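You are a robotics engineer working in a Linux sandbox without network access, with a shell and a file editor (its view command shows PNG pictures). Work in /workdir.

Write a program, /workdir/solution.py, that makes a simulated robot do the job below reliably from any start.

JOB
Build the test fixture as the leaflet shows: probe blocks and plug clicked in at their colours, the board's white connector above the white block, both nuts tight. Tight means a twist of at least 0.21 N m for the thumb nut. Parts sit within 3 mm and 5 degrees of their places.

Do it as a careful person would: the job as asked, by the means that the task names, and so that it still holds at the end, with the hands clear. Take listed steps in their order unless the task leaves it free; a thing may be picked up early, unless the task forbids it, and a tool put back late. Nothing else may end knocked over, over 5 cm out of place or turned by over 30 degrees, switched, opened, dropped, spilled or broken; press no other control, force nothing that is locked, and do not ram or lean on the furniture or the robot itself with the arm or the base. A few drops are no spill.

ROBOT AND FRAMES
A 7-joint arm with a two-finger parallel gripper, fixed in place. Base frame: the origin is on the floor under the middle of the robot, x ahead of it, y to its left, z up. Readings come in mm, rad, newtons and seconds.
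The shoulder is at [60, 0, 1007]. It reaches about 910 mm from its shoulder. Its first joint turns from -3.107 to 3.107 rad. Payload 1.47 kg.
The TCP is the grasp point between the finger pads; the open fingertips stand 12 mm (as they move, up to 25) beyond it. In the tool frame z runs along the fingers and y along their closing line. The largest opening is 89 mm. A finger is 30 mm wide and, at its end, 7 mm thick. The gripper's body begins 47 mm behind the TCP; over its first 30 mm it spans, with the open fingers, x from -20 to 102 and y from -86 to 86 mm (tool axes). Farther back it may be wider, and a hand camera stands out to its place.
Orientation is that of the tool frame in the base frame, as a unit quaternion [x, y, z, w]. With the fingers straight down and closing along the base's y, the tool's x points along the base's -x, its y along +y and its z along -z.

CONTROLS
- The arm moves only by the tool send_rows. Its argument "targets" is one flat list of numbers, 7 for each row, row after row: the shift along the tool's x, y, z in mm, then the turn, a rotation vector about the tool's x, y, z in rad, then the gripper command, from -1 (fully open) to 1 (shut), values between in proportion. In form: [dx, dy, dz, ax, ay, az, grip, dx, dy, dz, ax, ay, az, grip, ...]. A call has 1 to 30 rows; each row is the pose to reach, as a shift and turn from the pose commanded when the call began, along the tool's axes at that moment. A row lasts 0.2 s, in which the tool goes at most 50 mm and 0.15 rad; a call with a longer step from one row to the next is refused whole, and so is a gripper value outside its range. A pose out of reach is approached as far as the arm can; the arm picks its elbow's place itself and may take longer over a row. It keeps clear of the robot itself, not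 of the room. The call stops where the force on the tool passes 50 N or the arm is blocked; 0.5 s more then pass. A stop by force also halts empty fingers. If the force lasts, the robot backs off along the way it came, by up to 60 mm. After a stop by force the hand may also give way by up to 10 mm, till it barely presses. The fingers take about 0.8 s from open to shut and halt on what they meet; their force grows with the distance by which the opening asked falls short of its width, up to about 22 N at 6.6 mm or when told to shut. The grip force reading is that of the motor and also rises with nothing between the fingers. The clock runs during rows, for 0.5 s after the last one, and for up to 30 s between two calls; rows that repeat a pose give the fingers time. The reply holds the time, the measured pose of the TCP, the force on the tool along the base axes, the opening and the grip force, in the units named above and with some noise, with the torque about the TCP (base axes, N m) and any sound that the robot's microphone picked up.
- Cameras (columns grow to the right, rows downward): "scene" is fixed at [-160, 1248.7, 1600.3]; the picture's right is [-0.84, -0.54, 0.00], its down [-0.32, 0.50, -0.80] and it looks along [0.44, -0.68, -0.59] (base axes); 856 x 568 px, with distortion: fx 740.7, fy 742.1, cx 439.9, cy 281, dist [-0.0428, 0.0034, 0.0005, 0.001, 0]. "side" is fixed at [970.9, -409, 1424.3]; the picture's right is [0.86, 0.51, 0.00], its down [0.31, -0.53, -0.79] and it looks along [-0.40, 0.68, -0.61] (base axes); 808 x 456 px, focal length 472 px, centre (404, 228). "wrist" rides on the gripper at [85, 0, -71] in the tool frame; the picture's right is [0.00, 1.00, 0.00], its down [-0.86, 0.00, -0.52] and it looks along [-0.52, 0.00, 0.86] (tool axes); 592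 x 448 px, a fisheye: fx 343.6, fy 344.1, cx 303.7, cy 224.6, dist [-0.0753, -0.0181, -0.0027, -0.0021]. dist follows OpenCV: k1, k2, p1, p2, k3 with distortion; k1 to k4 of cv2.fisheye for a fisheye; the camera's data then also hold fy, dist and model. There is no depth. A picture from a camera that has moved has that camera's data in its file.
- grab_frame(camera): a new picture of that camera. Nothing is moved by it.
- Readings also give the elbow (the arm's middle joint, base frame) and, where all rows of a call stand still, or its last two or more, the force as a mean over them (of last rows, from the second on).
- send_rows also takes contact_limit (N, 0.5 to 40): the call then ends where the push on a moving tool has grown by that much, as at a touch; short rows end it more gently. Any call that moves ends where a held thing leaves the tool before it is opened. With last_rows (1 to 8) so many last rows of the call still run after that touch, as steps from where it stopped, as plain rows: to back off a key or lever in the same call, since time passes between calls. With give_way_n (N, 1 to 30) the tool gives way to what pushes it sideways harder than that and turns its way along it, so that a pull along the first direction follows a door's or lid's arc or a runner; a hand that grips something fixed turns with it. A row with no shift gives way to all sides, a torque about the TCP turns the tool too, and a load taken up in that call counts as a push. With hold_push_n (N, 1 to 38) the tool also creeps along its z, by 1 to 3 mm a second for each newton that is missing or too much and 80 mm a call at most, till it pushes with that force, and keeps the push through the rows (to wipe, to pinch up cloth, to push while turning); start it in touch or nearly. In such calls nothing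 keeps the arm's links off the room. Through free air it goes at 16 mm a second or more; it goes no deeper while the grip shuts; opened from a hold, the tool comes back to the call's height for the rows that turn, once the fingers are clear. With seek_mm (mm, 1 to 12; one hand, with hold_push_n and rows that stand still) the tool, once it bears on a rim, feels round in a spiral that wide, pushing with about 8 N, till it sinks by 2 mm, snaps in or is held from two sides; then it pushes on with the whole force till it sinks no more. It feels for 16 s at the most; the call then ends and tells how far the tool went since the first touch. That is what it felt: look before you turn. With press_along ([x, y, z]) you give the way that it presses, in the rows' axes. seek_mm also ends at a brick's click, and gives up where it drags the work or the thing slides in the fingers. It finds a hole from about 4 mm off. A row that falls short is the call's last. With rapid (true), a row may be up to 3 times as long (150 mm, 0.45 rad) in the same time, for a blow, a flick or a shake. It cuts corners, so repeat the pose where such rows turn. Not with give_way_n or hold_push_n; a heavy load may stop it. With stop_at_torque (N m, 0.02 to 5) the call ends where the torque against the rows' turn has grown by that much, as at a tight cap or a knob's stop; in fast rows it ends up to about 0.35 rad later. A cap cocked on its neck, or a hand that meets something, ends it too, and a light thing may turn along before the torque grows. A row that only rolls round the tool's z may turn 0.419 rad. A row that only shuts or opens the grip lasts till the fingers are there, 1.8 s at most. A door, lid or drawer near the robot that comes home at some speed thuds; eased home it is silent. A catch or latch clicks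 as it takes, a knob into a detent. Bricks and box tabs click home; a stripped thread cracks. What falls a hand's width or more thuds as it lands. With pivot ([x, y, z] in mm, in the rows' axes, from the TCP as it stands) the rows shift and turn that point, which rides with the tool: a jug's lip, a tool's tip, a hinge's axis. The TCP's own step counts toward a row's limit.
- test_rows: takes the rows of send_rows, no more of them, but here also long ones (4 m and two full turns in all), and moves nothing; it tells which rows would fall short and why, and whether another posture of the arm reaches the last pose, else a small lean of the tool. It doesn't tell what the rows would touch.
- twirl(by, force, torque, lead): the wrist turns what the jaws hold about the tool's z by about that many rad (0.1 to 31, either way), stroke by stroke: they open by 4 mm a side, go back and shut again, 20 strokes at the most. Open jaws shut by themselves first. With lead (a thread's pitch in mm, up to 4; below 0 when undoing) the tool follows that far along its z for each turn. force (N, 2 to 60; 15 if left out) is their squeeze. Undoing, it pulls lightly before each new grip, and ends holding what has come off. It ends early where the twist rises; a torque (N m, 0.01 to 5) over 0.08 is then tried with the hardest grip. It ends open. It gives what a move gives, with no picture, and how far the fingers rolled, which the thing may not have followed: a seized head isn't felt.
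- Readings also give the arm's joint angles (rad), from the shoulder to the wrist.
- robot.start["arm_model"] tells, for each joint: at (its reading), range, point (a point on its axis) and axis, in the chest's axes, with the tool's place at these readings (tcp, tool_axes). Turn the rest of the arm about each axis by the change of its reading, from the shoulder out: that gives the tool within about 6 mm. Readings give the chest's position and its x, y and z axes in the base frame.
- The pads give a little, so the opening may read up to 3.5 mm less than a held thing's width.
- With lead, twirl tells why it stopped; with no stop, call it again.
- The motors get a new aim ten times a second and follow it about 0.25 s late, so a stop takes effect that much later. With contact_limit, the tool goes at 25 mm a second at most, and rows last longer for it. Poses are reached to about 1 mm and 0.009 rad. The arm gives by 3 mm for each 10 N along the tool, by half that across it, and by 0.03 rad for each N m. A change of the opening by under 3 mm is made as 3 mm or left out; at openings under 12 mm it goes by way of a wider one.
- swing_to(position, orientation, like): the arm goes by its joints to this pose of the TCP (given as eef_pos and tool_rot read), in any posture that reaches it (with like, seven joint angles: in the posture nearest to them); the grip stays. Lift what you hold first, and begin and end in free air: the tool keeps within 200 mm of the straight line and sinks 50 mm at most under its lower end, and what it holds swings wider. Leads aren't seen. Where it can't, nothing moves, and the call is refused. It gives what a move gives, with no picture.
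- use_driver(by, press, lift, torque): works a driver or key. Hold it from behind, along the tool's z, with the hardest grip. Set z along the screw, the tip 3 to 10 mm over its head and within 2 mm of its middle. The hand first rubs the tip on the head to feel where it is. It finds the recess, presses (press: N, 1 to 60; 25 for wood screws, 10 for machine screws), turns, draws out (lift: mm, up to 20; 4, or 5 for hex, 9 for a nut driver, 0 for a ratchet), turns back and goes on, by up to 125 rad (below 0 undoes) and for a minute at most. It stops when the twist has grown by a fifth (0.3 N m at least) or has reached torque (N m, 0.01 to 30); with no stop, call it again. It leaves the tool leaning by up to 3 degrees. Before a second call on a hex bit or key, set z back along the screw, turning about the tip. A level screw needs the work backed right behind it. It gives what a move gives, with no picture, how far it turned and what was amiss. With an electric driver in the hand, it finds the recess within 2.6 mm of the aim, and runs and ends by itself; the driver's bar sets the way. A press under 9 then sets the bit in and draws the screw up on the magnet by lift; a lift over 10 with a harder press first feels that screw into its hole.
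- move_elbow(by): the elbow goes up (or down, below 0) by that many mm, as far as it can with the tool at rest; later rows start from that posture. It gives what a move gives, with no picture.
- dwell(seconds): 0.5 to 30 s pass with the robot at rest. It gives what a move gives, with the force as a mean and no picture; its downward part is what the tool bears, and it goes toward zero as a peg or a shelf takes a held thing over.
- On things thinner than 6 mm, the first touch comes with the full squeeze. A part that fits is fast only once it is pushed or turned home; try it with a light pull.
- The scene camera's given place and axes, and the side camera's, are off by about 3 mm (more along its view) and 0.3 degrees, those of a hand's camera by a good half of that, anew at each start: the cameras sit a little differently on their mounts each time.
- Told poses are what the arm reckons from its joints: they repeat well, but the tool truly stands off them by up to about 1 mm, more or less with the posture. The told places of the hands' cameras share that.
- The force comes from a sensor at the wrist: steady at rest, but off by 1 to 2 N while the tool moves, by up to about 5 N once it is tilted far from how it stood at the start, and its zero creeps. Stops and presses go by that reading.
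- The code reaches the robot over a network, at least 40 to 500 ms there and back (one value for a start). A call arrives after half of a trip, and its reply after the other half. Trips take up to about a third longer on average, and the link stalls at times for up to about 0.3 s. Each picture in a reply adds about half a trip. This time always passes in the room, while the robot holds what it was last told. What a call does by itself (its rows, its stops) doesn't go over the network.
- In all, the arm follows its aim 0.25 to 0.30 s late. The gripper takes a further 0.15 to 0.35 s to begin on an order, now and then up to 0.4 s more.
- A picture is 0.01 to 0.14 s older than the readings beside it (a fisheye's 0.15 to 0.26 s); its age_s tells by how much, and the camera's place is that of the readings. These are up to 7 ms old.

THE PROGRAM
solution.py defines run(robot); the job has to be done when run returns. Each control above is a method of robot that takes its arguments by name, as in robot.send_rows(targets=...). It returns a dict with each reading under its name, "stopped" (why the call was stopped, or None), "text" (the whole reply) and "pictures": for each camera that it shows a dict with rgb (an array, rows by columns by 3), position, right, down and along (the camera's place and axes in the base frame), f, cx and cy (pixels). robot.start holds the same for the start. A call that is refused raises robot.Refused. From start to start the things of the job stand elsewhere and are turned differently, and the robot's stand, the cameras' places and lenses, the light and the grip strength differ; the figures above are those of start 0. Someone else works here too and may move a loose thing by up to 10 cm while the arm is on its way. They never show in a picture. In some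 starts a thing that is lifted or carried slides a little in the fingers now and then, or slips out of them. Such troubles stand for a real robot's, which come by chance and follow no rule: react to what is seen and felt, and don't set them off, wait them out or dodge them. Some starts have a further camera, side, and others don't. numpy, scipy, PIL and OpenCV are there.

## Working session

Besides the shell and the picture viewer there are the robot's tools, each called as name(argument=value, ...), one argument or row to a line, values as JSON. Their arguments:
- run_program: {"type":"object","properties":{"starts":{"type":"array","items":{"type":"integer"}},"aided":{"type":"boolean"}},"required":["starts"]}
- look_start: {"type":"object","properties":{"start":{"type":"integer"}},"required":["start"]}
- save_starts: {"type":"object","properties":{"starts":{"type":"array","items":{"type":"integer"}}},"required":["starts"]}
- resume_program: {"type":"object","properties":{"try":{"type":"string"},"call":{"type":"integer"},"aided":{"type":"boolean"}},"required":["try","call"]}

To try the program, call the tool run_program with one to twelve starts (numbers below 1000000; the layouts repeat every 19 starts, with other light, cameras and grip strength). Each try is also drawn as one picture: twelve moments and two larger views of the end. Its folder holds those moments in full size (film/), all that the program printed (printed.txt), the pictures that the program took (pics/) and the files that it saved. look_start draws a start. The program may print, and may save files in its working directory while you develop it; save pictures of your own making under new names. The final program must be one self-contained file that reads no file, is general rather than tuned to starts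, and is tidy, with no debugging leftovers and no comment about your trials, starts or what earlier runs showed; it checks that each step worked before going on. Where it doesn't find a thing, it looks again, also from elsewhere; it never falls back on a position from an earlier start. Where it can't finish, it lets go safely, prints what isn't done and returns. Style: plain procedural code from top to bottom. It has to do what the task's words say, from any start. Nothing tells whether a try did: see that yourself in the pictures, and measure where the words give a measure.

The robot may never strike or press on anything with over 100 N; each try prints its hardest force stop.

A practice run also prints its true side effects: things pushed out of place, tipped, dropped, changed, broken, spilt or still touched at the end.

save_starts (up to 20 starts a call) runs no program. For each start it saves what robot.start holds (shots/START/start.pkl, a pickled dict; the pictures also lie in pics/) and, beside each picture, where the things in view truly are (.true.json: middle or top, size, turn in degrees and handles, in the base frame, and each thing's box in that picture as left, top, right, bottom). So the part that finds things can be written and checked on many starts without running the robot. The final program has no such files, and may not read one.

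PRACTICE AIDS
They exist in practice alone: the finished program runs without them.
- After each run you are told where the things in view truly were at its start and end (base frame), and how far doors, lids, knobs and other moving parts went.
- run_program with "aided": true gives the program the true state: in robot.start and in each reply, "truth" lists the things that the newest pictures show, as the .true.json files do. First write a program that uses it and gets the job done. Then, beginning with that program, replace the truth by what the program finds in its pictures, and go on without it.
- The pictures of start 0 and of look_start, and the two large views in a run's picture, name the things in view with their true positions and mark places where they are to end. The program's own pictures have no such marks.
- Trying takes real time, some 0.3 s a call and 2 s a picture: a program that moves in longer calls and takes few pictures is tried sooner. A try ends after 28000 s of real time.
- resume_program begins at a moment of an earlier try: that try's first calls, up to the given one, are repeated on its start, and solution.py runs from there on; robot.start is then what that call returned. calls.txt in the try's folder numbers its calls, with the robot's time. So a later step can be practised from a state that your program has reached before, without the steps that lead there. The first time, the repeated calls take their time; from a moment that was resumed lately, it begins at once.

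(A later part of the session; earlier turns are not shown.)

run_program(
  starts=[87,88,90,91,92,93,94,81],
  aided=true,
)

```text
start 87: the program ran to its end; ended at 1646 s after 989 calls; force stops 5, the hardest at 71 N; side effects: none; picture: runs/022_start87/film.png
truly, at the start (base frame, mm): fixture base middle [498.0, 190.0, 805.0], turned 36.0 degrees; brown carrier plate middle [681.0, 41.0, 752.0], turned -55.0 degrees; sample board middle [800.0, 107.0, 764.0], turned -45.0 degrees; clear pressure plate middle [462.0, 499.0, 757.0], turned 147.0 degrees; short brass spacer middle [205.0, 469.0, 751.0], turned -108.0 degrees; long black spacer middle [216.0, 561.0, 760.0], turned -139.0 degrees; locating pin middle [230.0, 595.0, 752.0], turned 133.0 degrees; short brass spacer middle [280.0, 649.0, 751.0], turned -23.0 degrees; long black spacer middle [507.0, 575.0, 760.0], turned 47.0 degrees; locating pin middle [345.0, 365.0, 752.0], turned -160.0 degrees; red probe block middle [232.0, 379.0, 759.0], turned -87.0 degrees; yellow probe block middle [460.0, 335.0, 759.0], turned -37.0 degrees; blue probe block middle [311.0, 420.0, 759.0], turned 78.0 degrees; white probe block middle [372.0, 306.0, 759.0], turned -165.0 degrees; orange coding plug middle [565.0, 11.0, 753.0], turned -151.0 degrees; thumb nut middle [602.0, -59.0, 748.0], turned 147.0 degrees
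truly, at the end (base frame, mm): fixture base middle [498.0, 192.0, 805.0], turned 35.0 degrees; brown carrier plate middle [681.0, 41.0, 752.0], turned -55.0 degrees; sample board middle [800.0, 107.0, 764.0], turned -45.0 degrees; clear pressure plate middle [471.0, 494.0, 757.0], turned 147.0 degrees; short brass spacer middle [409.0, 130.0, 783.0], turned -119.0 degrees; long black spacer middle [216.0, 561.0, 760.0], turned -139.0 degrees; locating pin middle [230.0, 595.0, 752.0], turned 133.0 degrees; short brass spacer middle [457.0, 291.0, 748.0], turned 56.0 degrees; long black spacer middle [507.0, 575.0, 760.0], turned 47.0 degrees; locating pin middle [345.0, 365.0, 752.0], turned -160.0 degrees; red probe block middle [456.0, 163.0, 793.0], turned -145.0 degrees; yellow probe block middle [484.0, 182.0, 793.0], turned 34.0 degrees; blue probe block middle [512.0, 202.0, 793.0], turned -145.0 degrees; white probe block middle [540.0, 221.0, 793.0], turned 35.0 degrees; orange coding plug middle [452.0, 104.0, 787.0], turned -145.0 degrees; thumb nut middle [602.0, -59.0, 748.0], turned 147.0 degrees
dropped yellow block; trying again
the arm stopped: stopped in row 2: the force on the tool passed its limit at 59 N (the readings are from after the stop); the commanded pose is now the measured one; trying again
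the arm stopped: stopped in row 2: the force on the tool passed its limit at 63 N (the readings are from after the stop); the commanded pose is now the measured one; trying again
the arm stopped: stopped in row 2: the force on the tool passed its limit at 71 N (the readings are from after the stop); the commanded pose is now the measured one; trying again
the arm stopped: stopped in row 3: the force on the tool passed its limit at 50 N (the readings are from after the stop); the commanded pose is now the measured one; trying again
the arm stopped: stopped in row 2: the force on the tool passed its limit at 60 N (the readings are from after the stop); the commanded pose is now the measured one; trying again
the white block slipped out of the fingers; trying again
dropped brass spacer; trying again
the brass spacer is not in its place; trying again
the brass spacer did not go in; trying again
the brass spacer did not go in; trying again
the brass spacer did not go in; trying again
the brass spacer did not go in; trying again
the brass spacer did not go in; trying again
the brass spacer did not go in; trying again
Stopped: the brass spacer slipped out of the fingers. Not done: brass spacer, brass spacer, carrier, pin, pin, board, black spacer, black spacer, clear plate, nut, nut
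calls 989 pics 120 time 1645.5 real 1973

start 88: the program ran to its end; ended at 2047 s after 1523 calls; force stops 1, the hardest at 50 N; side effects: none; picture: runs/022_start88/film.png
truly, at the start (base frame, mm): fixture base middle [506.0, 429.0, 805.0], turned -54.0 degrees; brown carrier plate middle [609.0, 83.0, 750.0], turned -34.0 degrees; sample board middle [694.0, 213.0, 764.0], turned -45.0 degrees; clear pressure plate middle [380.0, 701.0, 757.0], turned -133.0 degrees; short brass spacer middle [82.0, 500.0, 751.0], turned 81.0 degrees; long black spacer middle [39.0, 623.0, 760.0], turned -117.0 degrees; locating pin middle [195.0, 344.0, 752.0], turned 166.0 degrees; short brass spacer middle [247.0, 671.0, 751.0], turned -53.0 degrees; long black spacer middle [217.0, 700.0, 760.0], turned 112.0 degrees; locating pin middle [375.0, 342.0, 752.0], turned -147.0 degrees; red probe block middle [154.0, 439.0, 759.0], turned 180.0 degrees; yellow probe block middle [242.0, 317.0, 759.0], turned 39.0 degrees; blue probe block middle [112.0, 549.0, 759.0], turned 1.0 degrees; white probe block middle [269.0, 401.0, 759.0], turned 129.0 degrees; orange coding plug middle [359.0, 225.0, 753.0], turned -89.0 degrees; thumb nut middle [459.0, 183.0, 748.0], turned -11.0 degrees
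truly, at the end (base frame, mm): fixture base middle [506.0, 429.0, 805.0], turned -54.0 degrees; brown carrier plate middle [609.0, 83.0, 750.0], turned -34.0 degrees; sample board middle [694.0, 213.0, 764.0], turned -45.0 degrees; clear pressure plate middle [380.0, 701.0, 757.0], turned -133.0 degrees; short brass spacer middle [443.0, 516.0, 783.0], turned 116.0 degrees; long black spacer middle [39.0, 623.0, 760.0], turned -117.0 degrees; locating pin middle [195.0, 344.0, 752.0], turned 166.0 degrees; short brass spacer middle [303.0, 626.0, 785.0], turned -50.0 degrees; long black spacer middle [217.0, 700.0, 760.0], turned 111.0 degrees; locating pin middle [375.0, 342.0, 752.0], turned -147.0 degrees; red probe block middle [476.0, 470.0, 793.0], turned 126.0 degrees; yellow probe block middle [334.0, 424.0, 752.0], turned 143.0 degrees; blue probe block middle [516.0, 415.0, 793.0], turned 126.0 degrees; white probe block middle [536.0, 387.0, 793.0], turned 126.0 degrees; orange coding plug middle [417.0, 473.0, 787.0], turned 126.0 degrees; thumb nut middle [459.0, 183.0, 748.0], turned -11.0 degrees
the plug slipped out of the fingers; trying again
dropped yellow block; trying again
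the arm stopped: stopped in row 3: the force on the tool passed its limit at 50 N (the readings are from after the stop); the commanded pose is now the measured one; trying again
no way to grip the yellow block was found; trying again
no way to grip the yellow block was found; trying again
no way to grip the yellow block was found; trying again
no way to grip the yellow block was found; trying again
no way to grip the yellow block was found; trying again
no way to grip the yellow block was found; trying again
skipped yellow block no way to grip the yellow block was found
dropped brass spacer; trying again
no way to grip the brass spacer was found; trying again
no way to grip the brass spacer was found; trying again
no way to grip the brass spacer was found; trying again
the brass spacer is no longer where it was; trying again
the fingers met something on the way to the brass spacer; trying again
the fingers met something on the way to the brass spacer; trying again
no way to grip the brass spacer was found; trying again
no way to grip the brass spacer was found; trying again
Stopped: no way to grip the brass spacer was found. Not done: brass spacer, carrier, pin, pin, board, black spacer, black spacer, clear plate, nut, nut
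calls 1523 pics 434 time 2046.6 real 2482

start 90: the program ran to its end; ended at 1429 s after 951 calls; force stops 0; side effects: none; picture: runs/022_start90/film.png
truly, at the start (base frame, mm): fixture base middle [447.0, -221.0, 805.0], turned -176.0 degrees; brown carrier plate middle [451.0, -440.0, 756.0], turned -90.0 degrees; sample board middle [576.0, -431.0, 763.0], turned -108.0 degrees; clear pressure plate middle [651.0, 230.0, 757.0], turned 103.0 degrees; short brass spacer middle [639.0, -22.0, 751.0], turned 12.0 degrees; long black spacer middle [562.0, 135.0, 760.0], turned 44.0 degrees; locating pin middle [312.0, 52.0, 752.0], turned 45.0 degrees; short brass spacer middle [332.0, 266.0, 751.0], turned -140.0 degrees; long black spacer middle [378.0, -81.0, 760.0], turned -96.0 degrees; locating pin middle [431.0, 308.0, 752.0], turned 163.0 degrees; red probe block middle [550.0, 87.0, 759.0], turned 107.0 degrees; yellow probe block middle [365.0, 71.0, 759.0], turned 102.0 degrees; blue probe block middle [308.0, 141.0, 759.0], turned -175.0 degrees; white probe block middle [554.0, -42.0, 759.0], turned 9.0 degrees; orange coding plug middle [277.0, -326.0, 753.0], turned -133.0 degrees; thumb nut middle [358.0, -417.0, 748.0], turned 127.0 degrees
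truly, at the end (base frame, mm): fixture base middle [447.0, -221.0, 805.0], turned -176.0 degrees; brown carrier plate middle [447.0, -221.0, 798.0], turned 4.0 degrees; sample board middle [447.0, -221.0, 824.0], turned -176.0 degrees; clear pressure plate middle [651.0, 230.0, 757.0], turned 103.0 degrees; short brass spacer middle [555.0, -214.0, 783.0], turned 10.0 degrees; long black spacer middle [562.0, 135.0, 760.0], turned 44.0 degrees; locating pin middle [529.0, -215.0, 807.0], turned -125.0 degrees; short brass spacer middle [339.0, -229.0, 783.0], turned 147.0 degrees; long black spacer middle [641.0, -335.0, 748.0], turned -145.0 degrees; locating pin middle [365.0, -227.0, 807.0], turned 108.0 degrees; red probe block middle [498.0, -218.0, 793.0], turned 4.0 degrees; yellow probe block middle [464.0, -220.0, 793.0], turned -176.0 degrees; blue probe block middle [430.0, -222.0, 793.0], turned -176.0 degrees; white probe block middle [396.0, -225.0, 793.0], turned 4.0 degrees; orange coding plug middle [531.0, -169.0, 787.0], turned 4.0 degrees; thumb nut middle [358.0, -417.0, 748.0], turned 127.0 degrees
dropped yellow block; trying again
dropped brass spacer; trying again
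dropped pin; trying again
dropped black spacer; trying again
no way to grip the black spacer was found; trying again
no way to grip the black spacer was found; trying again
no way to grip the black spacer was found; trying again
no way to grip the black spacer was found; trying again
no way to grip the black spacer was found; trying again
no way to grip the black spacer was found; trying again
no way to grip the black spacer was found; trying again
Stopped: no way to grip the black spacer was found. Not done: black spacer, black spacer, clear plate, nut, nut
calls 951 pics 212 time 1429.1 real 1681

start 91: the program ran to its end; ended at 1697 s after 1139 calls; force stops 0; side effects: none; picture: runs/022_start91/film.png
truly, at the start (base frame, mm): fixture base middle [478.0, 386.0, 805.0], turned 19.0 degrees; brown carrier plate middle [665.0, 114.0, 756.0], turned -45.0 degrees; sample board middle [767.0, 150.0, 763.0], turned 117.0 degrees; clear pressure plate middle [395.0, 751.0, 757.0], turned -95.0 degrees; short brass spacer middle [418.0, 558.0, 751.0], turned 11.0 degrees; long black spacer middle [298.0, 441.0, 760.0], turned -46.0 degrees; locating pin middle [378.0, 547.0, 752.0], turned 59.0 degrees; short brass spacer middle [119.0, 439.0, 751.0], turned -126.0 degrees; long black spacer middle [182.0, 547.0, 760.0], turned 151.0 degrees; locating pin middle [383.0, 187.0, 752.0], turned -124.0 degrees; red probe block middle [208.0, 497.0, 759.0], turned -46.0 degrees; yellow probe block middle [201.0, 386.0, 759.0], turned 99.0 degrees; blue probe block middle [128.0, 632.0, 759.0], turned -157.0 degrees; white probe block middle [260.0, 415.0, 759.0], turned 125.0 degrees; orange coding plug middle [484.0, 173.0, 753.0], turned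 -33.0 degrees; thumb nut middle [526.0, 77.0, 748.0], turned 26.0 degrees
truly, at the end (base frame, mm): fixture base middle [478.0, 386.0, 805.0], turned 19.0 degrees; brown carrier plate middle [478.0, 386.0, 798.0], turned -161.0 degrees; sample board middle [767.0, 150.0, 763.0], turned 117.0 degrees; clear pressure plate middle [395.0, 751.0, 757.0], turned -95.0 degrees; short brass spacer middle [375.0, 351.0, 783.0], turned 90.0 degrees; long black spacer middle [298.0, 441.0, 760.0], turned -46.0 degrees; locating pin middle [389.0, 560.0, 747.0], turned 144.0 degrees; short brass spacer middle [580.0, 421.0, 783.0], turned 102.0 degrees; long black spacer middle [182.0, 547.0, 760.0], turned 151.0 degrees; locating pin middle [401.0, 360.0, 807.0], turned -134.0 degrees; red probe block middle [430.0, 370.0, 793.0], turned 19.0 degrees; yellow probe block middle [462.0, 381.0, 793.0], turned 19.0 degrees; blue probe block middle [494.0, 392.0, 793.0], turned 19.0 degrees; white probe block middle [526.0, 403.0, 793.0], turned -161.0 degrees; orange coding plug middle [409.0, 314.0, 787.0], turned -160.0 degrees; thumb nut middle [526.0, 77.0, 748.0], turned 26.0 degrees
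dropped red block; trying again
dropped white block; trying again
dropped carrier; trying again
the fingers met something on the way to the pin; trying again
the fingers met something on the way to the pin; trying again
the fingers met something on the way to the pin; trying again
the fingers met something on the way to the pin; trying again
the fingers met something on the way to the pin; trying again
the fingers met something on the way to the pin; trying again
the fingers met something on the way to the pin; trying again
the fingers met something on the way to the pin; trying again
Stopped: the fingers met something on the way to the pin. Not done: pin, board, black spacer, black spacer, clear plate, nut, nut
calls 1139 pics 248 time 1697.3 real 1904

start 92: the program ran to its end; ended at 2202 s after 1380 calls; force stops 0; side effects: none; picture: runs/022_start92/film.png
truly, at the start (base frame, mm): fixture base middle [501.0, 337.0, 805.0], turned 149.0 degrees; brown carrier plate middle [665.0, 114.0, 756.0], turned -45.0 degrees; sample board middle [741.0, 185.0, 764.0], turned 130.0 degrees; clear pressure plate middle [340.0, 642.0, 757.0], turned 132.0 degrees; short brass spacer middle [282.0, 392.0, 751.0], turned 114.0 degrees; long black spacer middle [126.0, 518.0, 760.0], turned 162.0 degrees; locating pin middle [326.0, 336.0, 752.0], turned -7.0 degrees; short brass spacer middle [76.0, 567.0, 751.0], turned -8.0 degrees; long black spacer middle [218.0, 595.0, 766.0], turned 120.0 degrees; locating pin middle [449.0, 511.0, 752.0], turned -136.0 degrees; red probe block middle [156.0, 452.0, 759.0], turned -27.0 degrees; yellow probe block middle [371.0, 238.0, 759.0], turned 48.0 degrees; blue probe block middle [184.0, 560.0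, 759.0], turned 134.0 degrees; white probe block middle [239.0, 440.0, 759.0], turned 143.0 degrees; orange coding plug middle [440.0, 197.0, 753.0], turned -103.0 degrees; thumb nut middle [674.0, -10.0, 748.0], turned 61.0 degrees
truly, at the end (base frame, mm): fixture base middle [501.0, 337.0, 805.0], turned 149.0 degrees; brown carrier plate middle [501.0, 338.0, 798.0], turned -32.0 degrees; sample board middle [500.0, 338.0, 824.0], turned 149.0 degrees; clear pressure plate middle [340.0, 642.0, 757.0], turned 132.0 degrees; short brass spacer middle [593.0, 281.0, 783.0], turned -174.0 degrees; long black spacer middle [668.0, 252.0, 748.0], turned -118.0 degrees; short brass spacer middle [409.0, 394.0, 783.0], turned -39.0 degrees; long black spacer middle [593.0, 281.0, 822.0], turned 6.0 degrees; locating pin middle [570.0, 295.0, 807.0], turned 164.0 degrees; red probe block middle [545.0, 311.0, 793.0], turned -32.0 degrees; yellow probe block middle [516.0, 328.0, 793.0], turned -32.0 degrees; blue probe block middle [487.0, 346.0, 793.0], turned -31.0 degrees; white probe block middle [458.0, 364.0, 793.0], turned -32.0 degrees; orange coding plug middle [600.0, 330.0, 787.0], turned -32.0 degrees; thumb nut middle [674.0, -10.0, 748.0], turned 61.0 degrees; thumb nut middle [640.0, 44.0, 748.0], turned -133.0 degrees
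dropped yellow block; trying again
dropped brass spacer; trying again
dropped pin; trying again
dropped black spacer; trying again
the black spacer did not go in; trying again
the black spacer did not go in; trying again
the black spacer did not go in; trying again
the black spacer did not go in; trying again
the black spacer did not go in; trying again
no way to grip the black spacer was found; trying again
no way to grip the black spacer was found; trying again
no way to grip the black spacer was found; trying again
no way to grip the black spacer was found; trying again
no way to grip the black spacer was found; trying again
no way to grip the black spacer was found; trying again
no way to grip the black spacer was found; trying again
no way to grip the black spacer was found; trying again
Stopped: no way to grip the black spacer was found. Not done: black spacer, clear plate, nut, nut
calls 1380 pics 271 time 2202.0 real 2731

start 93: the program ran to its end; ended at 1449 s after 847 calls; force stops 0; side effects: none; picture: runs/022_start93/film.png
truly, at the start (base frame, mm): fixture base middle [529.0, 219.0, 805.0], turned -138.0 degrees; brown carrier plate middle [661.0, 42.0, 756.0], turned -46.0 degrees; sample board middle [729.0, 107.0, 764.0], turned -45.0 degrees; clear pressure plate middle [391.0, 645.0, 757.0], turned -49.0 degrees; short brass spacer middle [420.0, 270.0, 751.0], turned -132.0 degrees; long black spacer middle [189.0, 290.0, 760.0], turned 46.0 degrees; locating pin middle [220.0, 628.0, 752.0], turned -115.0 degrees; short brass spacer middle [199.0, 676.0, 751.0], turned -113.0 degrees; long black spacer middle [405.0, 480.0, 760.0], turned 7.0 degrees; locating pin middle [124.0, 482.0, 752.0], turned 0.0 degrees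; red probe block middle [239.0, 408.0, 759.0], turned 78.0 degrees; yellow probe block middle [327.0, 328.0, 759.0], turned -46.0 degrees; blue probe block middle [168.0, 433.0, 759.0], turned 134.0 degrees; white probe block middle [264.0, 288.0, 759.0], turned 170.0 degrees; orange coding plug middle [486.0, 15.0, 753.0], turned 41.0 degrees; thumb nut middle [568.0, -29.0, 748.0], turned 148.0 degrees
truly, at the end (base frame, mm): fixture base middle [529.0, 219.0, 805.0], turned -138.0 degrees; brown carrier plate middle [661.0, 42.0, 756.0], turned -46.0 degrees; sample board middle [729.0, 107.0, 764.0], turned -45.0 degrees; clear pressure plate middle [391.0, 645.0, 757.0], turned -49.0 degrees; short brass spacer middle [448.0, 146.0, 783.0], turned -173.0 degrees; long black spacer middle [189.0, 290.0, 760.0], turned 46.0 degrees; locating pin middle [220.0, 628.0, 752.0], turned -115.0 degrees; short brass spacer middle [609.0, 292.0, 783.0], turned 4.0 degrees; long black spacer middle [405.0, 480.0, 760.0], turned 7.0 degrees; locating pin middle [124.0, 482.0, 752.0], turned 0.0 degrees; red probe block middle [567.0, 253.0, 793.0], turned -138.0 degrees; yellow probe block middle [542.0, 231.0, 793.0], turned 42.0 degrees; blue probe block middle [516.0, 208.0, 793.0], turned 42.0 degrees; white probe block middle [491.0, 185.0, 793.0], turned -138.0 degrees; orange coding plug middle [641.0, 375.0, 747.0], turned -71.0 degrees; thumb nut middle [568.0, -29.0, 748.0], turned 148.0 degrees
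dropped plug; trying again
no way to grip the plug was found; trying again
no way to grip the plug was found; trying again
no way to grip the plug was found; trying again
no way to grip the plug was found; trying again
no way to grip the plug was found; trying again
no way to grip the plug was found; trying again
no way to grip the plug was found; trying again
skipped plug no way to grip the plug was found
dropped blue block; trying again
dropped brass spacer; trying again
Stopped: no brass spacer was found. Not done: brass spacer, carrier, pin, pin, board, black spacer, black spacer, clear plate, nut, nut
calls 847 pics 226 time 1448.5 real 1525

start 94: the program ran to its end; ended at 1192 s after 868 calls; force stops 0; side effects: none; picture: runs/022_start94/film.png
truly, at the start (base frame, mm): fixture base middle [387.0, -141.0, 805.0], turned 7.0 degrees; brown carrier plate middle [424.0, -408.0, 754.0], turned -92.0 degrees; sample board middle [573.0, -375.0, 760.0], turned 119.0 degrees; clear pressure plate middle [581.0, 268.0, 757.0], turned 88.0 degrees; short brass spacer middle [450.0, 357.0, 751.0], turned -53.0 degrees; long black spacer middle [662.0, -143.0, 760.0], turned -173.0 degrees; locating pin middle [564.0, -110.0, 752.0], turned 166.0 degrees; short brass spacer middle [484.0, -30.0, 751.0], turned 91.0 degrees; long black spacer middle [657.0, 190.0, 760.0], turned -173.0 degrees; locating pin middle [617.0, 108.0, 752.0], turned 127.0 degrees; red probe block middle [426.0, 265.0, 759.0], turned 123.0 degrees; yellow probe block middle [362.0, 3.0, 759.0], turned -44.0 degrees; blue probe block middle [337.0, 300.0, 759.0], turned 81.0 degrees; white probe block middle [330.0, 81.0, 759.0], turned -26.0 degrees; orange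 coding plug middle [291.0, -269.0, 753.0], turned 141.0 degrees; thumb nut middle [351.0, -305.0, 748.0], turned 27.0 degrees
truly, at the end (base frame, mm): fixture base middle [387.0, -141.0, 805.0], turned 7.0 degrees; brown carrier plate middle [387.0, -141.0, 798.0], turned 7.0 degrees; sample board middle [387.0, -141.0, 824.0], turned 7.0 degrees; clear pressure plate middle [525.0, 178.0, 765.0], turned 85.0 degrees; short brass spacer middle [280.0, -155.0, 783.0], turned 166.0 degrees; long black spacer middle [494.0, -127.0, 822.0], turned -32.0 degrees; locating pin middle [468.0, -131.0, 807.0], turned -166.0 degrees; short brass spacer middle [493.0, -127.0, 783.0], turned 76.0 degrees; long black spacer middle [280.0, -155.0, 822.0], turned 120.0 degrees; locating pin middle [306.0, -151.0, 807.0], turned 112.0 degrees; red probe block middle [336.0, -148.0, 793.0], turned -173.0 degrees; yellow probe block middle [370.0, -143.0, 793.0], turned 8.0 degrees; blue probe block middle [404.0, -139.0, 793.0], turned -173.0 degrees; white probe block middle [437.0, -134.0, 793.0], turned 7.0 degrees; orange coding plug middle [306.0, -198.0, 787.0], turned -173.0 degrees; thumb nut middle [351.0, -305.0, 748.0], turned 27.0 degrees
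dropped red block; trying again
dropped white block; trying again
dropped carrier; trying again
dropped board; trying again
dropped clear plate; trying again
the clear plate was not gripped as planned; trying again
the clear plate was not gripped as planned; trying again
the clear plate was not gripped as planned; trying again
the clear plate was not gripped as planned; trying again
the clear plate is no longer where it was; trying again
the clear plate was not gripped as planned; trying again
the clear plate was not gripped as planned; trying again
Stopped: the clear plate was not gripped as planned. Not done: clear plate, nut, nut
calls 868 pics 139 time 1191.5 real 1280

start 81: the program ran to its end; ended at 3972 s after 2822 calls; force stops 0; side effects: none; picture: runs/022_start81/film.png
truly, at the start (base frame, mm): fixture base middle [506.0, -100.0, 805.0], turned -90.0 degrees; brown carrier plate middle [451.0, -390.0, 756.0], turned -90.0 degrees; sample board middle [541.0, -390.0, 764.0], turned -90.0 degrees; clear pressure plate middle [712.0, 236.0, 757.0], turned 0.0 degrees; short brass spacer middle [519.0, 178.0, 748.0], turned -84.0 degrees; long black spacer middle [288.0, -48.0, 760.0], turned -64.0 degrees; locating pin middle [339.0, 235.0, 752.0], turned 73.0 degrees; short brass spacer middle [314.0, -109.0, 751.0], turned -11.0 degrees; long black spacer middle [377.0, -114.0, 760.0], turned 107.0 degrees; locating pin middle [604.0, -145.0, 752.0], turned -123.0 degrees; red probe block middle [541.0, 250.0, 759.0], turned 21.0 degrees; yellow probe block middle [421.0, 100.0, 759.0], turned 163.0 degrees; blue probe block middle [403.0, 303.0, 759.0], turned 95.0 degrees; white probe block middle [294.0, 173.0, 759.0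], turned -46.0 degrees; orange coding plug middle [297.0, -316.0, 753.0], turned -36.0 degrees; thumb nut middle [324.0, -230.0, 748.0], turned -2.0 degrees
truly, at the end (base frame, mm): fixture base middle [502.0, -102.0, 805.0], turned -92.0 degrees; brown carrier plate middle [451.0, -390.0, 756.0], turned -90.0 degrees; sample board middle [541.0, -390.0, 764.0], turned -90.0 degrees; clear pressure plate middle [712.0, 236.0, 757.0], turned 0.0 degrees; short brass spacer middle [505.0, 118.0, 752.0], turned -55.0 degrees; long black spacer middle [288.0, -48.0, 760.0], turned -64.0 degrees; locating pin middle [348.0, 248.0, 747.0], turned 144.0 degrees; short brass spacer middle [505.0, 7.0, 783.0], turned 56.0 degrees; long black spacer middle [377.0, -114.0, 760.0], turned 107.0 degrees; locating pin middle [604.0, -145.0, 752.0], turned -123.0 degrees; red probe block middle [503.0, -51.0, 793.0], turned 88.0 degrees; yellow probe block middle [502.0, -85.0, 793.0], turned 88.0 degrees; blue probe block middle [501.0, -119.0, 793.0], turned 88.0 degrees; white probe block middle [490.0, -19.0, 784.0], turned 167.0 degrees; orange coding plug middle [459.0, -12.0, 787.0], turned -91.0 degrees; thumb nut middle [324.0, -230.0, 748.0], turned -2.0 degrees
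dropped red block; trying again
the fingers met something on the way to the red block; trying again
dropped white block; trying again
no way to grip the white block was found; trying again
no way to grip the white block was found; trying again
no way to grip the white block was found; trying again
no way to grip the white block was found; trying again
the white block was not gripped as planned; trying again
no way to grip the white block was found; trying again
no way to grip the white block was found; trying again
skipped white block no way to grip the white block was found
the brass spacer did not go in; trying again
the brass spacer did not go in; trying again
the brass spacer did not go in; trying again
the brass spacer did not go in; trying again
the brass spacer slipped out of the fingers; trying again
the brass spacer did not go in; trying again
the brass spacer is no longer where it was; trying again
the base has been moved; trying again
no way to grip the brass spacer was found; trying again
no way to grip the brass spacer was found; trying again
no way to grip the brass spacer was found; trying again
no way to grip the brass spacer was found; trying again
Stopped: no way to grip the brass spacer was found. Not done: brass spacer, carrier, pin, pin, board, black spacer, black spacer, clear plate, nut, nut
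calls 2822 pics 759 time 3971.7 real 4713
```

```bash
cd /workdir; ls; wc -l src/*.py; cat src/a_head.py src/b_const.py src/b_shapes.py
```

```text
pics
runs
shots
solution.py
src
start0
tmp
   83 src/a_head.py
   38 src/b_const.py
  134 src/b_shapes.py
  168 src/c_arm.py
   94 src/d_see.py
  209 src/e_fit.py
  324 src/f_room.py
   96 src/g_grasp.py
  260 src/h_build.py
 1406 total
"""Builds the test fixture of the leaflet, part by part, guided by the wrist camera.

Lengths are mm, angles rad. A pose is a 4 x 4 matrix in the robot's base frame, unless it is
named as one in the tool's or the fixture's frame.
"""
from functools import lru_cache
from itertools import product
from types import SimpleNamespace

import cv2
import numpy as np
from scipy.spatial.transform import Rotation

S = SimpleNamespace()  # what is known of the robot and the room; filled by run()
UP = np.array([0, 0, 1.0])


class Trouble(Exception):
    """A step did not go as it should, and may be tried again."""


class Stuck(Exception):
    """The job can't be carried on."""


# ---------------------------------------------------------------- poses

def pose(place=(0, 0, 0), turn=(0, 0, 0)):
    out = np.eye(4)
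    out[:3, :3] = cv2.Rodrigues(np.array(turn, float))[0]
    out[:3, 3] = place
    return out


def inverse(a):
    out = np.eye(4)
    out[:3, :3] = a[:3, :3].T
    out[:3, 3] = -a[:3, :3].T @ a[:3, 3]
    return out


def carry(a, points):
    return np.asarray(points, float) @ a[:3, :3].T + a[:3, 3]


def turn_of(a):
    return Rotation.from_matrix(a[:3, :3]).as_rotvec()


def nudged(a, shift=(0, 0, 0), turn=(0, 0, 0)):
    """The pose a, shifted and turned about its own origin along the outer axes."""
    out = pose(turn=turn) @ a
    out[:3, 3] = a[:3, 3] + shift
    return out


def gap(a, b):
    """The shift and turn that lead from a to b, as nudged takes them."""
    return b[:3, 3] - a[:3, 3], turn_of(b @ inverse(a))


def raised(a, by):
    return nudged(a, (0, 0, by))


def yaw_of(a):
    return np.arctan2(a[1, 0], a[0, 0])


def wrapped(angle):
    return (angle + np.pi) % (2 * np.pi) - np.pi


def norm(v):
    return np.linalg.norm(v, axis=-1)


def hand_down(place, yaw, lean=0.0):
    """A tool pose with the fingers down and the camera's side toward yaw.

    A positive lean swings the fingertips away from the camera's side, which lowers the camera."""
    return pose(place, yaw * UP) @ pose(turn=(np.pi, 0, 0)) @ pose(turn=(0, -lean, 0))

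# ---------------------------------------------------------------- the robot and the bench

TABLE = 740.0
FULL_OPENING = 89.0
JOINT_MARGIN = np.array([0.1, 0.1, 0.1, 0.03, 0.1, 0.1, 0.15])
ELBOW_STRAIGHT = 0.55
MOUNT = np.array([[0, -0.8557, -0.5175, 85], [1, 0, 0, 0], [0, -0.5175, 0.8557, -71], [0, 0, 0, 1]])
MOUNT_SPREAD = (2, 2, 2, 0.004, 0.004, 0.004)
IMAGE_CIRCLE = 300
WRIST_BACK, WRIST_REACH = 260, 730  # the wrist's place behind the TCP, and how far out it gets
CELL, MAP_CELLS = 2.0, 550
CLUTTER = 45  # no loose thing stands higher than this
HOLDER_HEIGHT = 12  # of the white rack and strip
HEADROOM = 18
LOOK_HEIGHT, SURVEY_HEIGHT = 280, 410
RELEASE = 10  # by how much the fingers open to let go

# A paint is a list of: hue (middle and spread, degrees), range of saturation, range of brightness.
MAT_REDNESS = 0.46  # how much redder than the mat a neutral grey is
ANY = (0, 999)
PAINTS = {
    "mat": [((180, 16), (0.3, 0.75), (-0.85, 0.45))],
    "clear": [((158, 24), (0.1, 0.3), (0.08, 9))],
    "slate": [((128, 22), (0.16, 0.44), (-1.0, 9))],
    "blue": [((125, 26), (0.45, 9), (-9, 9))],
    "red": [((-3, 17), (0.35, 9), (-9, 9))],
    "orange": [((-44, 22), (0.45, 9), (-9, 9))],
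    "brown": [((-44, 19), (0.16, 0.75), (-9, 9))],
    "yellow": [((-83, 19), (0.45, 9), (-9, 9))],
    "brass": [((-95, 42), (0.22, 1.5), (-9, 9))],
    "green": [((-145, 22), (0.22, 9), (-9, 0))],
    "white": [(ANY, (-1, 0.2), (-0.45, 9))],
    "bright": [(ANY, (-1, 0.15), (0.2, 9))],
    "grey": [(ANY, (-1, 0.26), (-0.6, 9))],
    "steel": [(ANY, (-1, 0.26), (-0.6, 0.25))],
    "black": [(ANY, (-1, 0.9), (-9, -0.85)), (ANY, (-1, 0.18), (-9, 0.1))],
}


# ---------------------------------------------------------------- shapes

def prism(ring, low, high, paints, hole):
    """A convex prism, or a hole of that form, with points along its edges."""
    ring = np.array(ring[::-1] if hole else ring, float)
    sides = np.roll(ring, -1, axis=0) - ring
    outward = np.c_[sides[:, 1], -sides[:, 0], np.zeros(len(ring))] / norm(sides)[:, None]
    rows = []
    for k, (corner, side) in enumerate(zip(ring, sides)):
        for begin, way, face, sharp in (((*corner, high), (*side, 0), UP, True),
                                        ((*corner, low), (*side, 0), -UP, True),
                                        ((*corner, low), UP * (high - low), outward[k - 1], len(ring) == 4)):
            length = norm(way)
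            count = int(np.ceil(length / np.clip(length / 20, 2, 6))) if length > 0.5 else 0
            for share in (np.arange(count) + 0.5) / max(count, 1):
                rows.append([*(begin + share * np.array(way)), *np.divide(way, length), *face, *outward[k], sharp])
    rows = np.array(rows)
    normals = np.vstack([outward, UP, -UP])
    return SimpleNamespace(ring=ring, low=low, high=high, paints=paints.split(), hole=hole, normals=normals,
                           offsets=np.r_[(outward[:, :2] * ring).sum(1), high, -low],
                           points=rows[:, :3], rows=rows)


def box(size, low, high, paints="", at=(0, 0), hole=False):
    corners = np.array([[1, -1], [1, 1], [-1, 1], [-1, -1]]) * np.divide(size, 2) + at
    return prism(corners, low, high, paints, hole)


def rod(diameter, low, high, paints="", at=(0, 0), hole=False):
    angles = np.linspace(0, 2 * np.pi, 24 if diameter > 10 else 12, endpoint=False)
    return prism(diameter / 2 * np.c_[np.cos(angles), np.sin(angles)] + at, low, high, paints, hole)


def shape_of(*solids):
    rows = np.vstack([solid.rows for solid in solids])
    return SimpleNamespace(solids=solids, points=rows[:, :3], ways=rows[:, 3:6],
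                           faces=(rows[:, 6:9], rows[:, 9:12]), sharp=rows[:, 12] > 0,
                           owner=np.repeat(range(len(solids)), [len(solid.rows) for solid in solids]))


def fingertip(width):
    """How far the fingertips stand beyond the TCP at this opening."""
    return np.sqrt(53 ** 2 - (width / 2 - 10) ** 2) - 27.8


def fingers(width):
    """The fingers at this opening, in the tool's frame."""
    tip = fingertip(width)
    return [box((30, thick), low, high, at=(0, side * (width + thick) / 2)) for side in (-1, 1)
            for thick, low, high in ((7, tip - 17, tip), (13.5, tip - 40, tip - 17), (34, -47, tip - 40))]


PALM = [box((41, 172), -77, -47)]
HAND_BODY = [box((82, 56), -95, -47, at=(61, 0)), box((84, 124), -180, -77), box((110, 110), -300, -180)]


def holes(diameter, half_span, low, high, paints):
    return [rod(diameter, low, high, paints, (x, 0), hole=True) for x in (-half_span, half_span)]


SOCKETS = {"red": -51, "yellow": -17, "blue": 17, "white": 51}
BASE_HEIGHT, POST_SPAN, POST_TOP, PIN_SPAN, PLUG_AT = 32, 108, 98, 82, (-88, -46)
STANDING, ON_SIDE, ON_END = (0, 0, 0), (np.pi / 2, 0, 0), (0, np.pi / 2, 0)

# The fixture's frame has its origin in the middle of the base's top. A part's is its own middle.
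SHAPES = {
    "base": shape_of(box((249, 123.2), -32, -2, "slate"),
                     box((8.3, 16.3), -0.1, 0, "orange", (-58, -46)),
                     *[box((22.2, 8.2), -0.1, 0, colour, (x, -27)) for colour, x in SOCKETS.items()],
                     box((130.1, 39), 0, 8.3, "black"), box((43.3, 19.2), 0, 9.3, "black", PLUG_AT),
                     *[rod(8, 0, POST_TOP - 1, at=(x, 0)) for x in (-POST_SPAN, POST_SPAN)]),
    "plug": shape_of(box((38.2, 14.3), -13, 12.5, "orange")),
    **{f"{colour} block": shape_of(box((24.3, 34.3), -19, -1.5, colour)) for colour in SOCKETS},
    "brass spacer": shape_of(rod(17.8, -11, 11, "brass"), rod(9.3, 10.9, 11, hole=True)),
    "carrier": shape_of(box((243.7, 55.8), -4, 4, "brown"), box((137.8, 30.2), -4, 4, "brown", hole=True),
                        *holes(6.4, PIN_SPAN, -4, 4, "brown"), *holes(9.1, POST_SPAN, -4, 4, "brown")),
    "pin": shape_of(rod(13.7, 4.9, 5, "grey steel"), rod(13.7, -5, 4.9), rod(6, -12.5, 12.5)),
    "board": shape_of(box((183.5, 49.3), -12, -10.4, "green"), *holes(6.8, PIN_SPAN, -12, -10.4, "green"),
                      box((22.2, 18.4), -10.4, 9.5, "yellow"), box((8.5, 23.7), -10.4, 12),
                      box((9.6, 27), -10.4, -0.4, "bright", (66, 0))),
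    "black spacer": shape_of(rod(17.6, -20, 20, "black"), rod(9.7, 19.9, 20, hole=True)),
    "clear plate": shape_of(box((244.2, 55.9), 9, 17, "clear"),
                            *[rod(6.1, -17, 17, at=(x, y)) for x in (-58, 58) for y in (-19, 19)]),
    "nut": shape_of(rod(29.1, -1.4, 8, "black"), rod(8, 7.9, 8, hole=True), rod(16, -8, -1.4)),
}
LYING_PIN = shape_of(rod(12, -5, 5, "grey steel"), rod(5.5, -12.2, 12.2, "grey steel"))  # the part of it that shines
BLOCKS = tuple(f"{colour} block" for colour in SOCKETS)
# How a part may lie other than upright: when it is laid out, and after a fall.
LIES = {"brass spacer": (ON_END,), "black spacer": (ON_END,)}
TUMBLES = {**LIES, **dict.fromkeys(("plug", *BLOCKS), (ON_SIDE, ON_END)), "pin": (ON_END,),
           "nut": (ON_END, (0, np.pi / 4, 0), (0, -np.pi / 4, 0)),
           **dict.fromkeys(("carrier", "board", "clear plate"), ((0, 0.35, 0), (0, -0.35, 0), (0.7, 0, 0), (-0.7, 0, 0)))}
ROUND = ("brass spacer", "pin", "black spacer", "nut")
PLATES = ("carrier", "board", "clear plate")
CLICKS = ("plug", *BLOCKS)
EXTRAS = {**dict.fromkeys(BLOCKS, (box((18, 26), -1.5, 19),)), "board": (box((100, 26), -10.4, 10),)}
# What tells which way up a part's body is: points (x, y and z values) and their paint.
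TELLTALES = {**dict.fromkeys(BLOCKS, (range(-8, 9), range(-12, 13), range(3, 18, 2), "brass")),
             "nut": (range(-5, 6), range(-5, 6), (-7.5, -6, -4.5), "black")}
SURE = {"carrier": 0.55, "board": 0.55, "plug": 0.58, "white block": 0.76, "nut": 0.75, "pin": 0.7,
        "black spacer": 0.72, "clear plate": 0.72}

# Faces to grip: turn of the closing line from the part's y, width, half length, lower and upper edge, cost.
GRIPS = {
    "plug": ((np.pi / 2, 38, 7, -13, 13, 0), (0, 14, 19, -13, 13, 0.5)),
    **dict.fromkeys(BLOCKS, ((0, 34, 12, -19, -1.5, 0), (np.pi / 2, 24, 17, -19, -1.5, 1))),
    "brass spacer": ((0, 18, 0, -11, 11, 0),),
    "carrier": ((0, 56, 120, -4, 4, 0),),
    "pin": ((0, 14, 0, -5, 5, 0),),
    "board": ((0, 50, 90, -12, -10.4, 0), (np.pi, 50, 90, -12, -10.4, 0),
              (np.pi / 2, 22, 9, -6, 9.5, 0.5), (-np.pi / 2, 22, 9, -6, 9.5, 0.5)),
    "black spacer": ((0, 18, 0, -20, 20, 0),),
    "clear plate": ((0, 56, 120, 9, 17, 0),),
    "nut": ((0, 30, 0, -1.4, 8, 0),),
}


# The leaflet's steps: a part and its place in the fixture's frame.
STEPS = [
    ("plug", (*PLUG_AT, 15)),
    *[(f"{colour} block", (x, 0, 21)) for colour, x in SOCKETS.items()],
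    *[("brass spacer", (x, 0, 11)) for x in (-POST_SPAN, POST_SPAN)],
    ("carrier", (0, 0, 26)),
    *[("pin", (x, 0, 35)) for x in (-PIN_SPAN, PIN_SPAN)],
    ("board", (0, 0, 52)),
    *[("black spacer", (x, 0, 50)) for x in (-POST_SPAN, POST_SPAN)],
    ("clear plate", (0, 0, 61)),
    *[("nut", (x, 0, 86)) for x in (-POST_SPAN, POST_SPAN)],
]
# How far above its place a part first meets the fixture.
ENTRY = {**dict.fromkeys(CLICKS, 10), "brass spacer": 98, "carrier": 76, "pin": 7.5, "board": 7.5,
         "black spacer": 68, "clear plate": 28, "nut": 13}
THREAD, NUT_PITCH, NUT_TORQUE = 7, 1.25, 0.3  # a nut slides on till it is THREAD above its place
```

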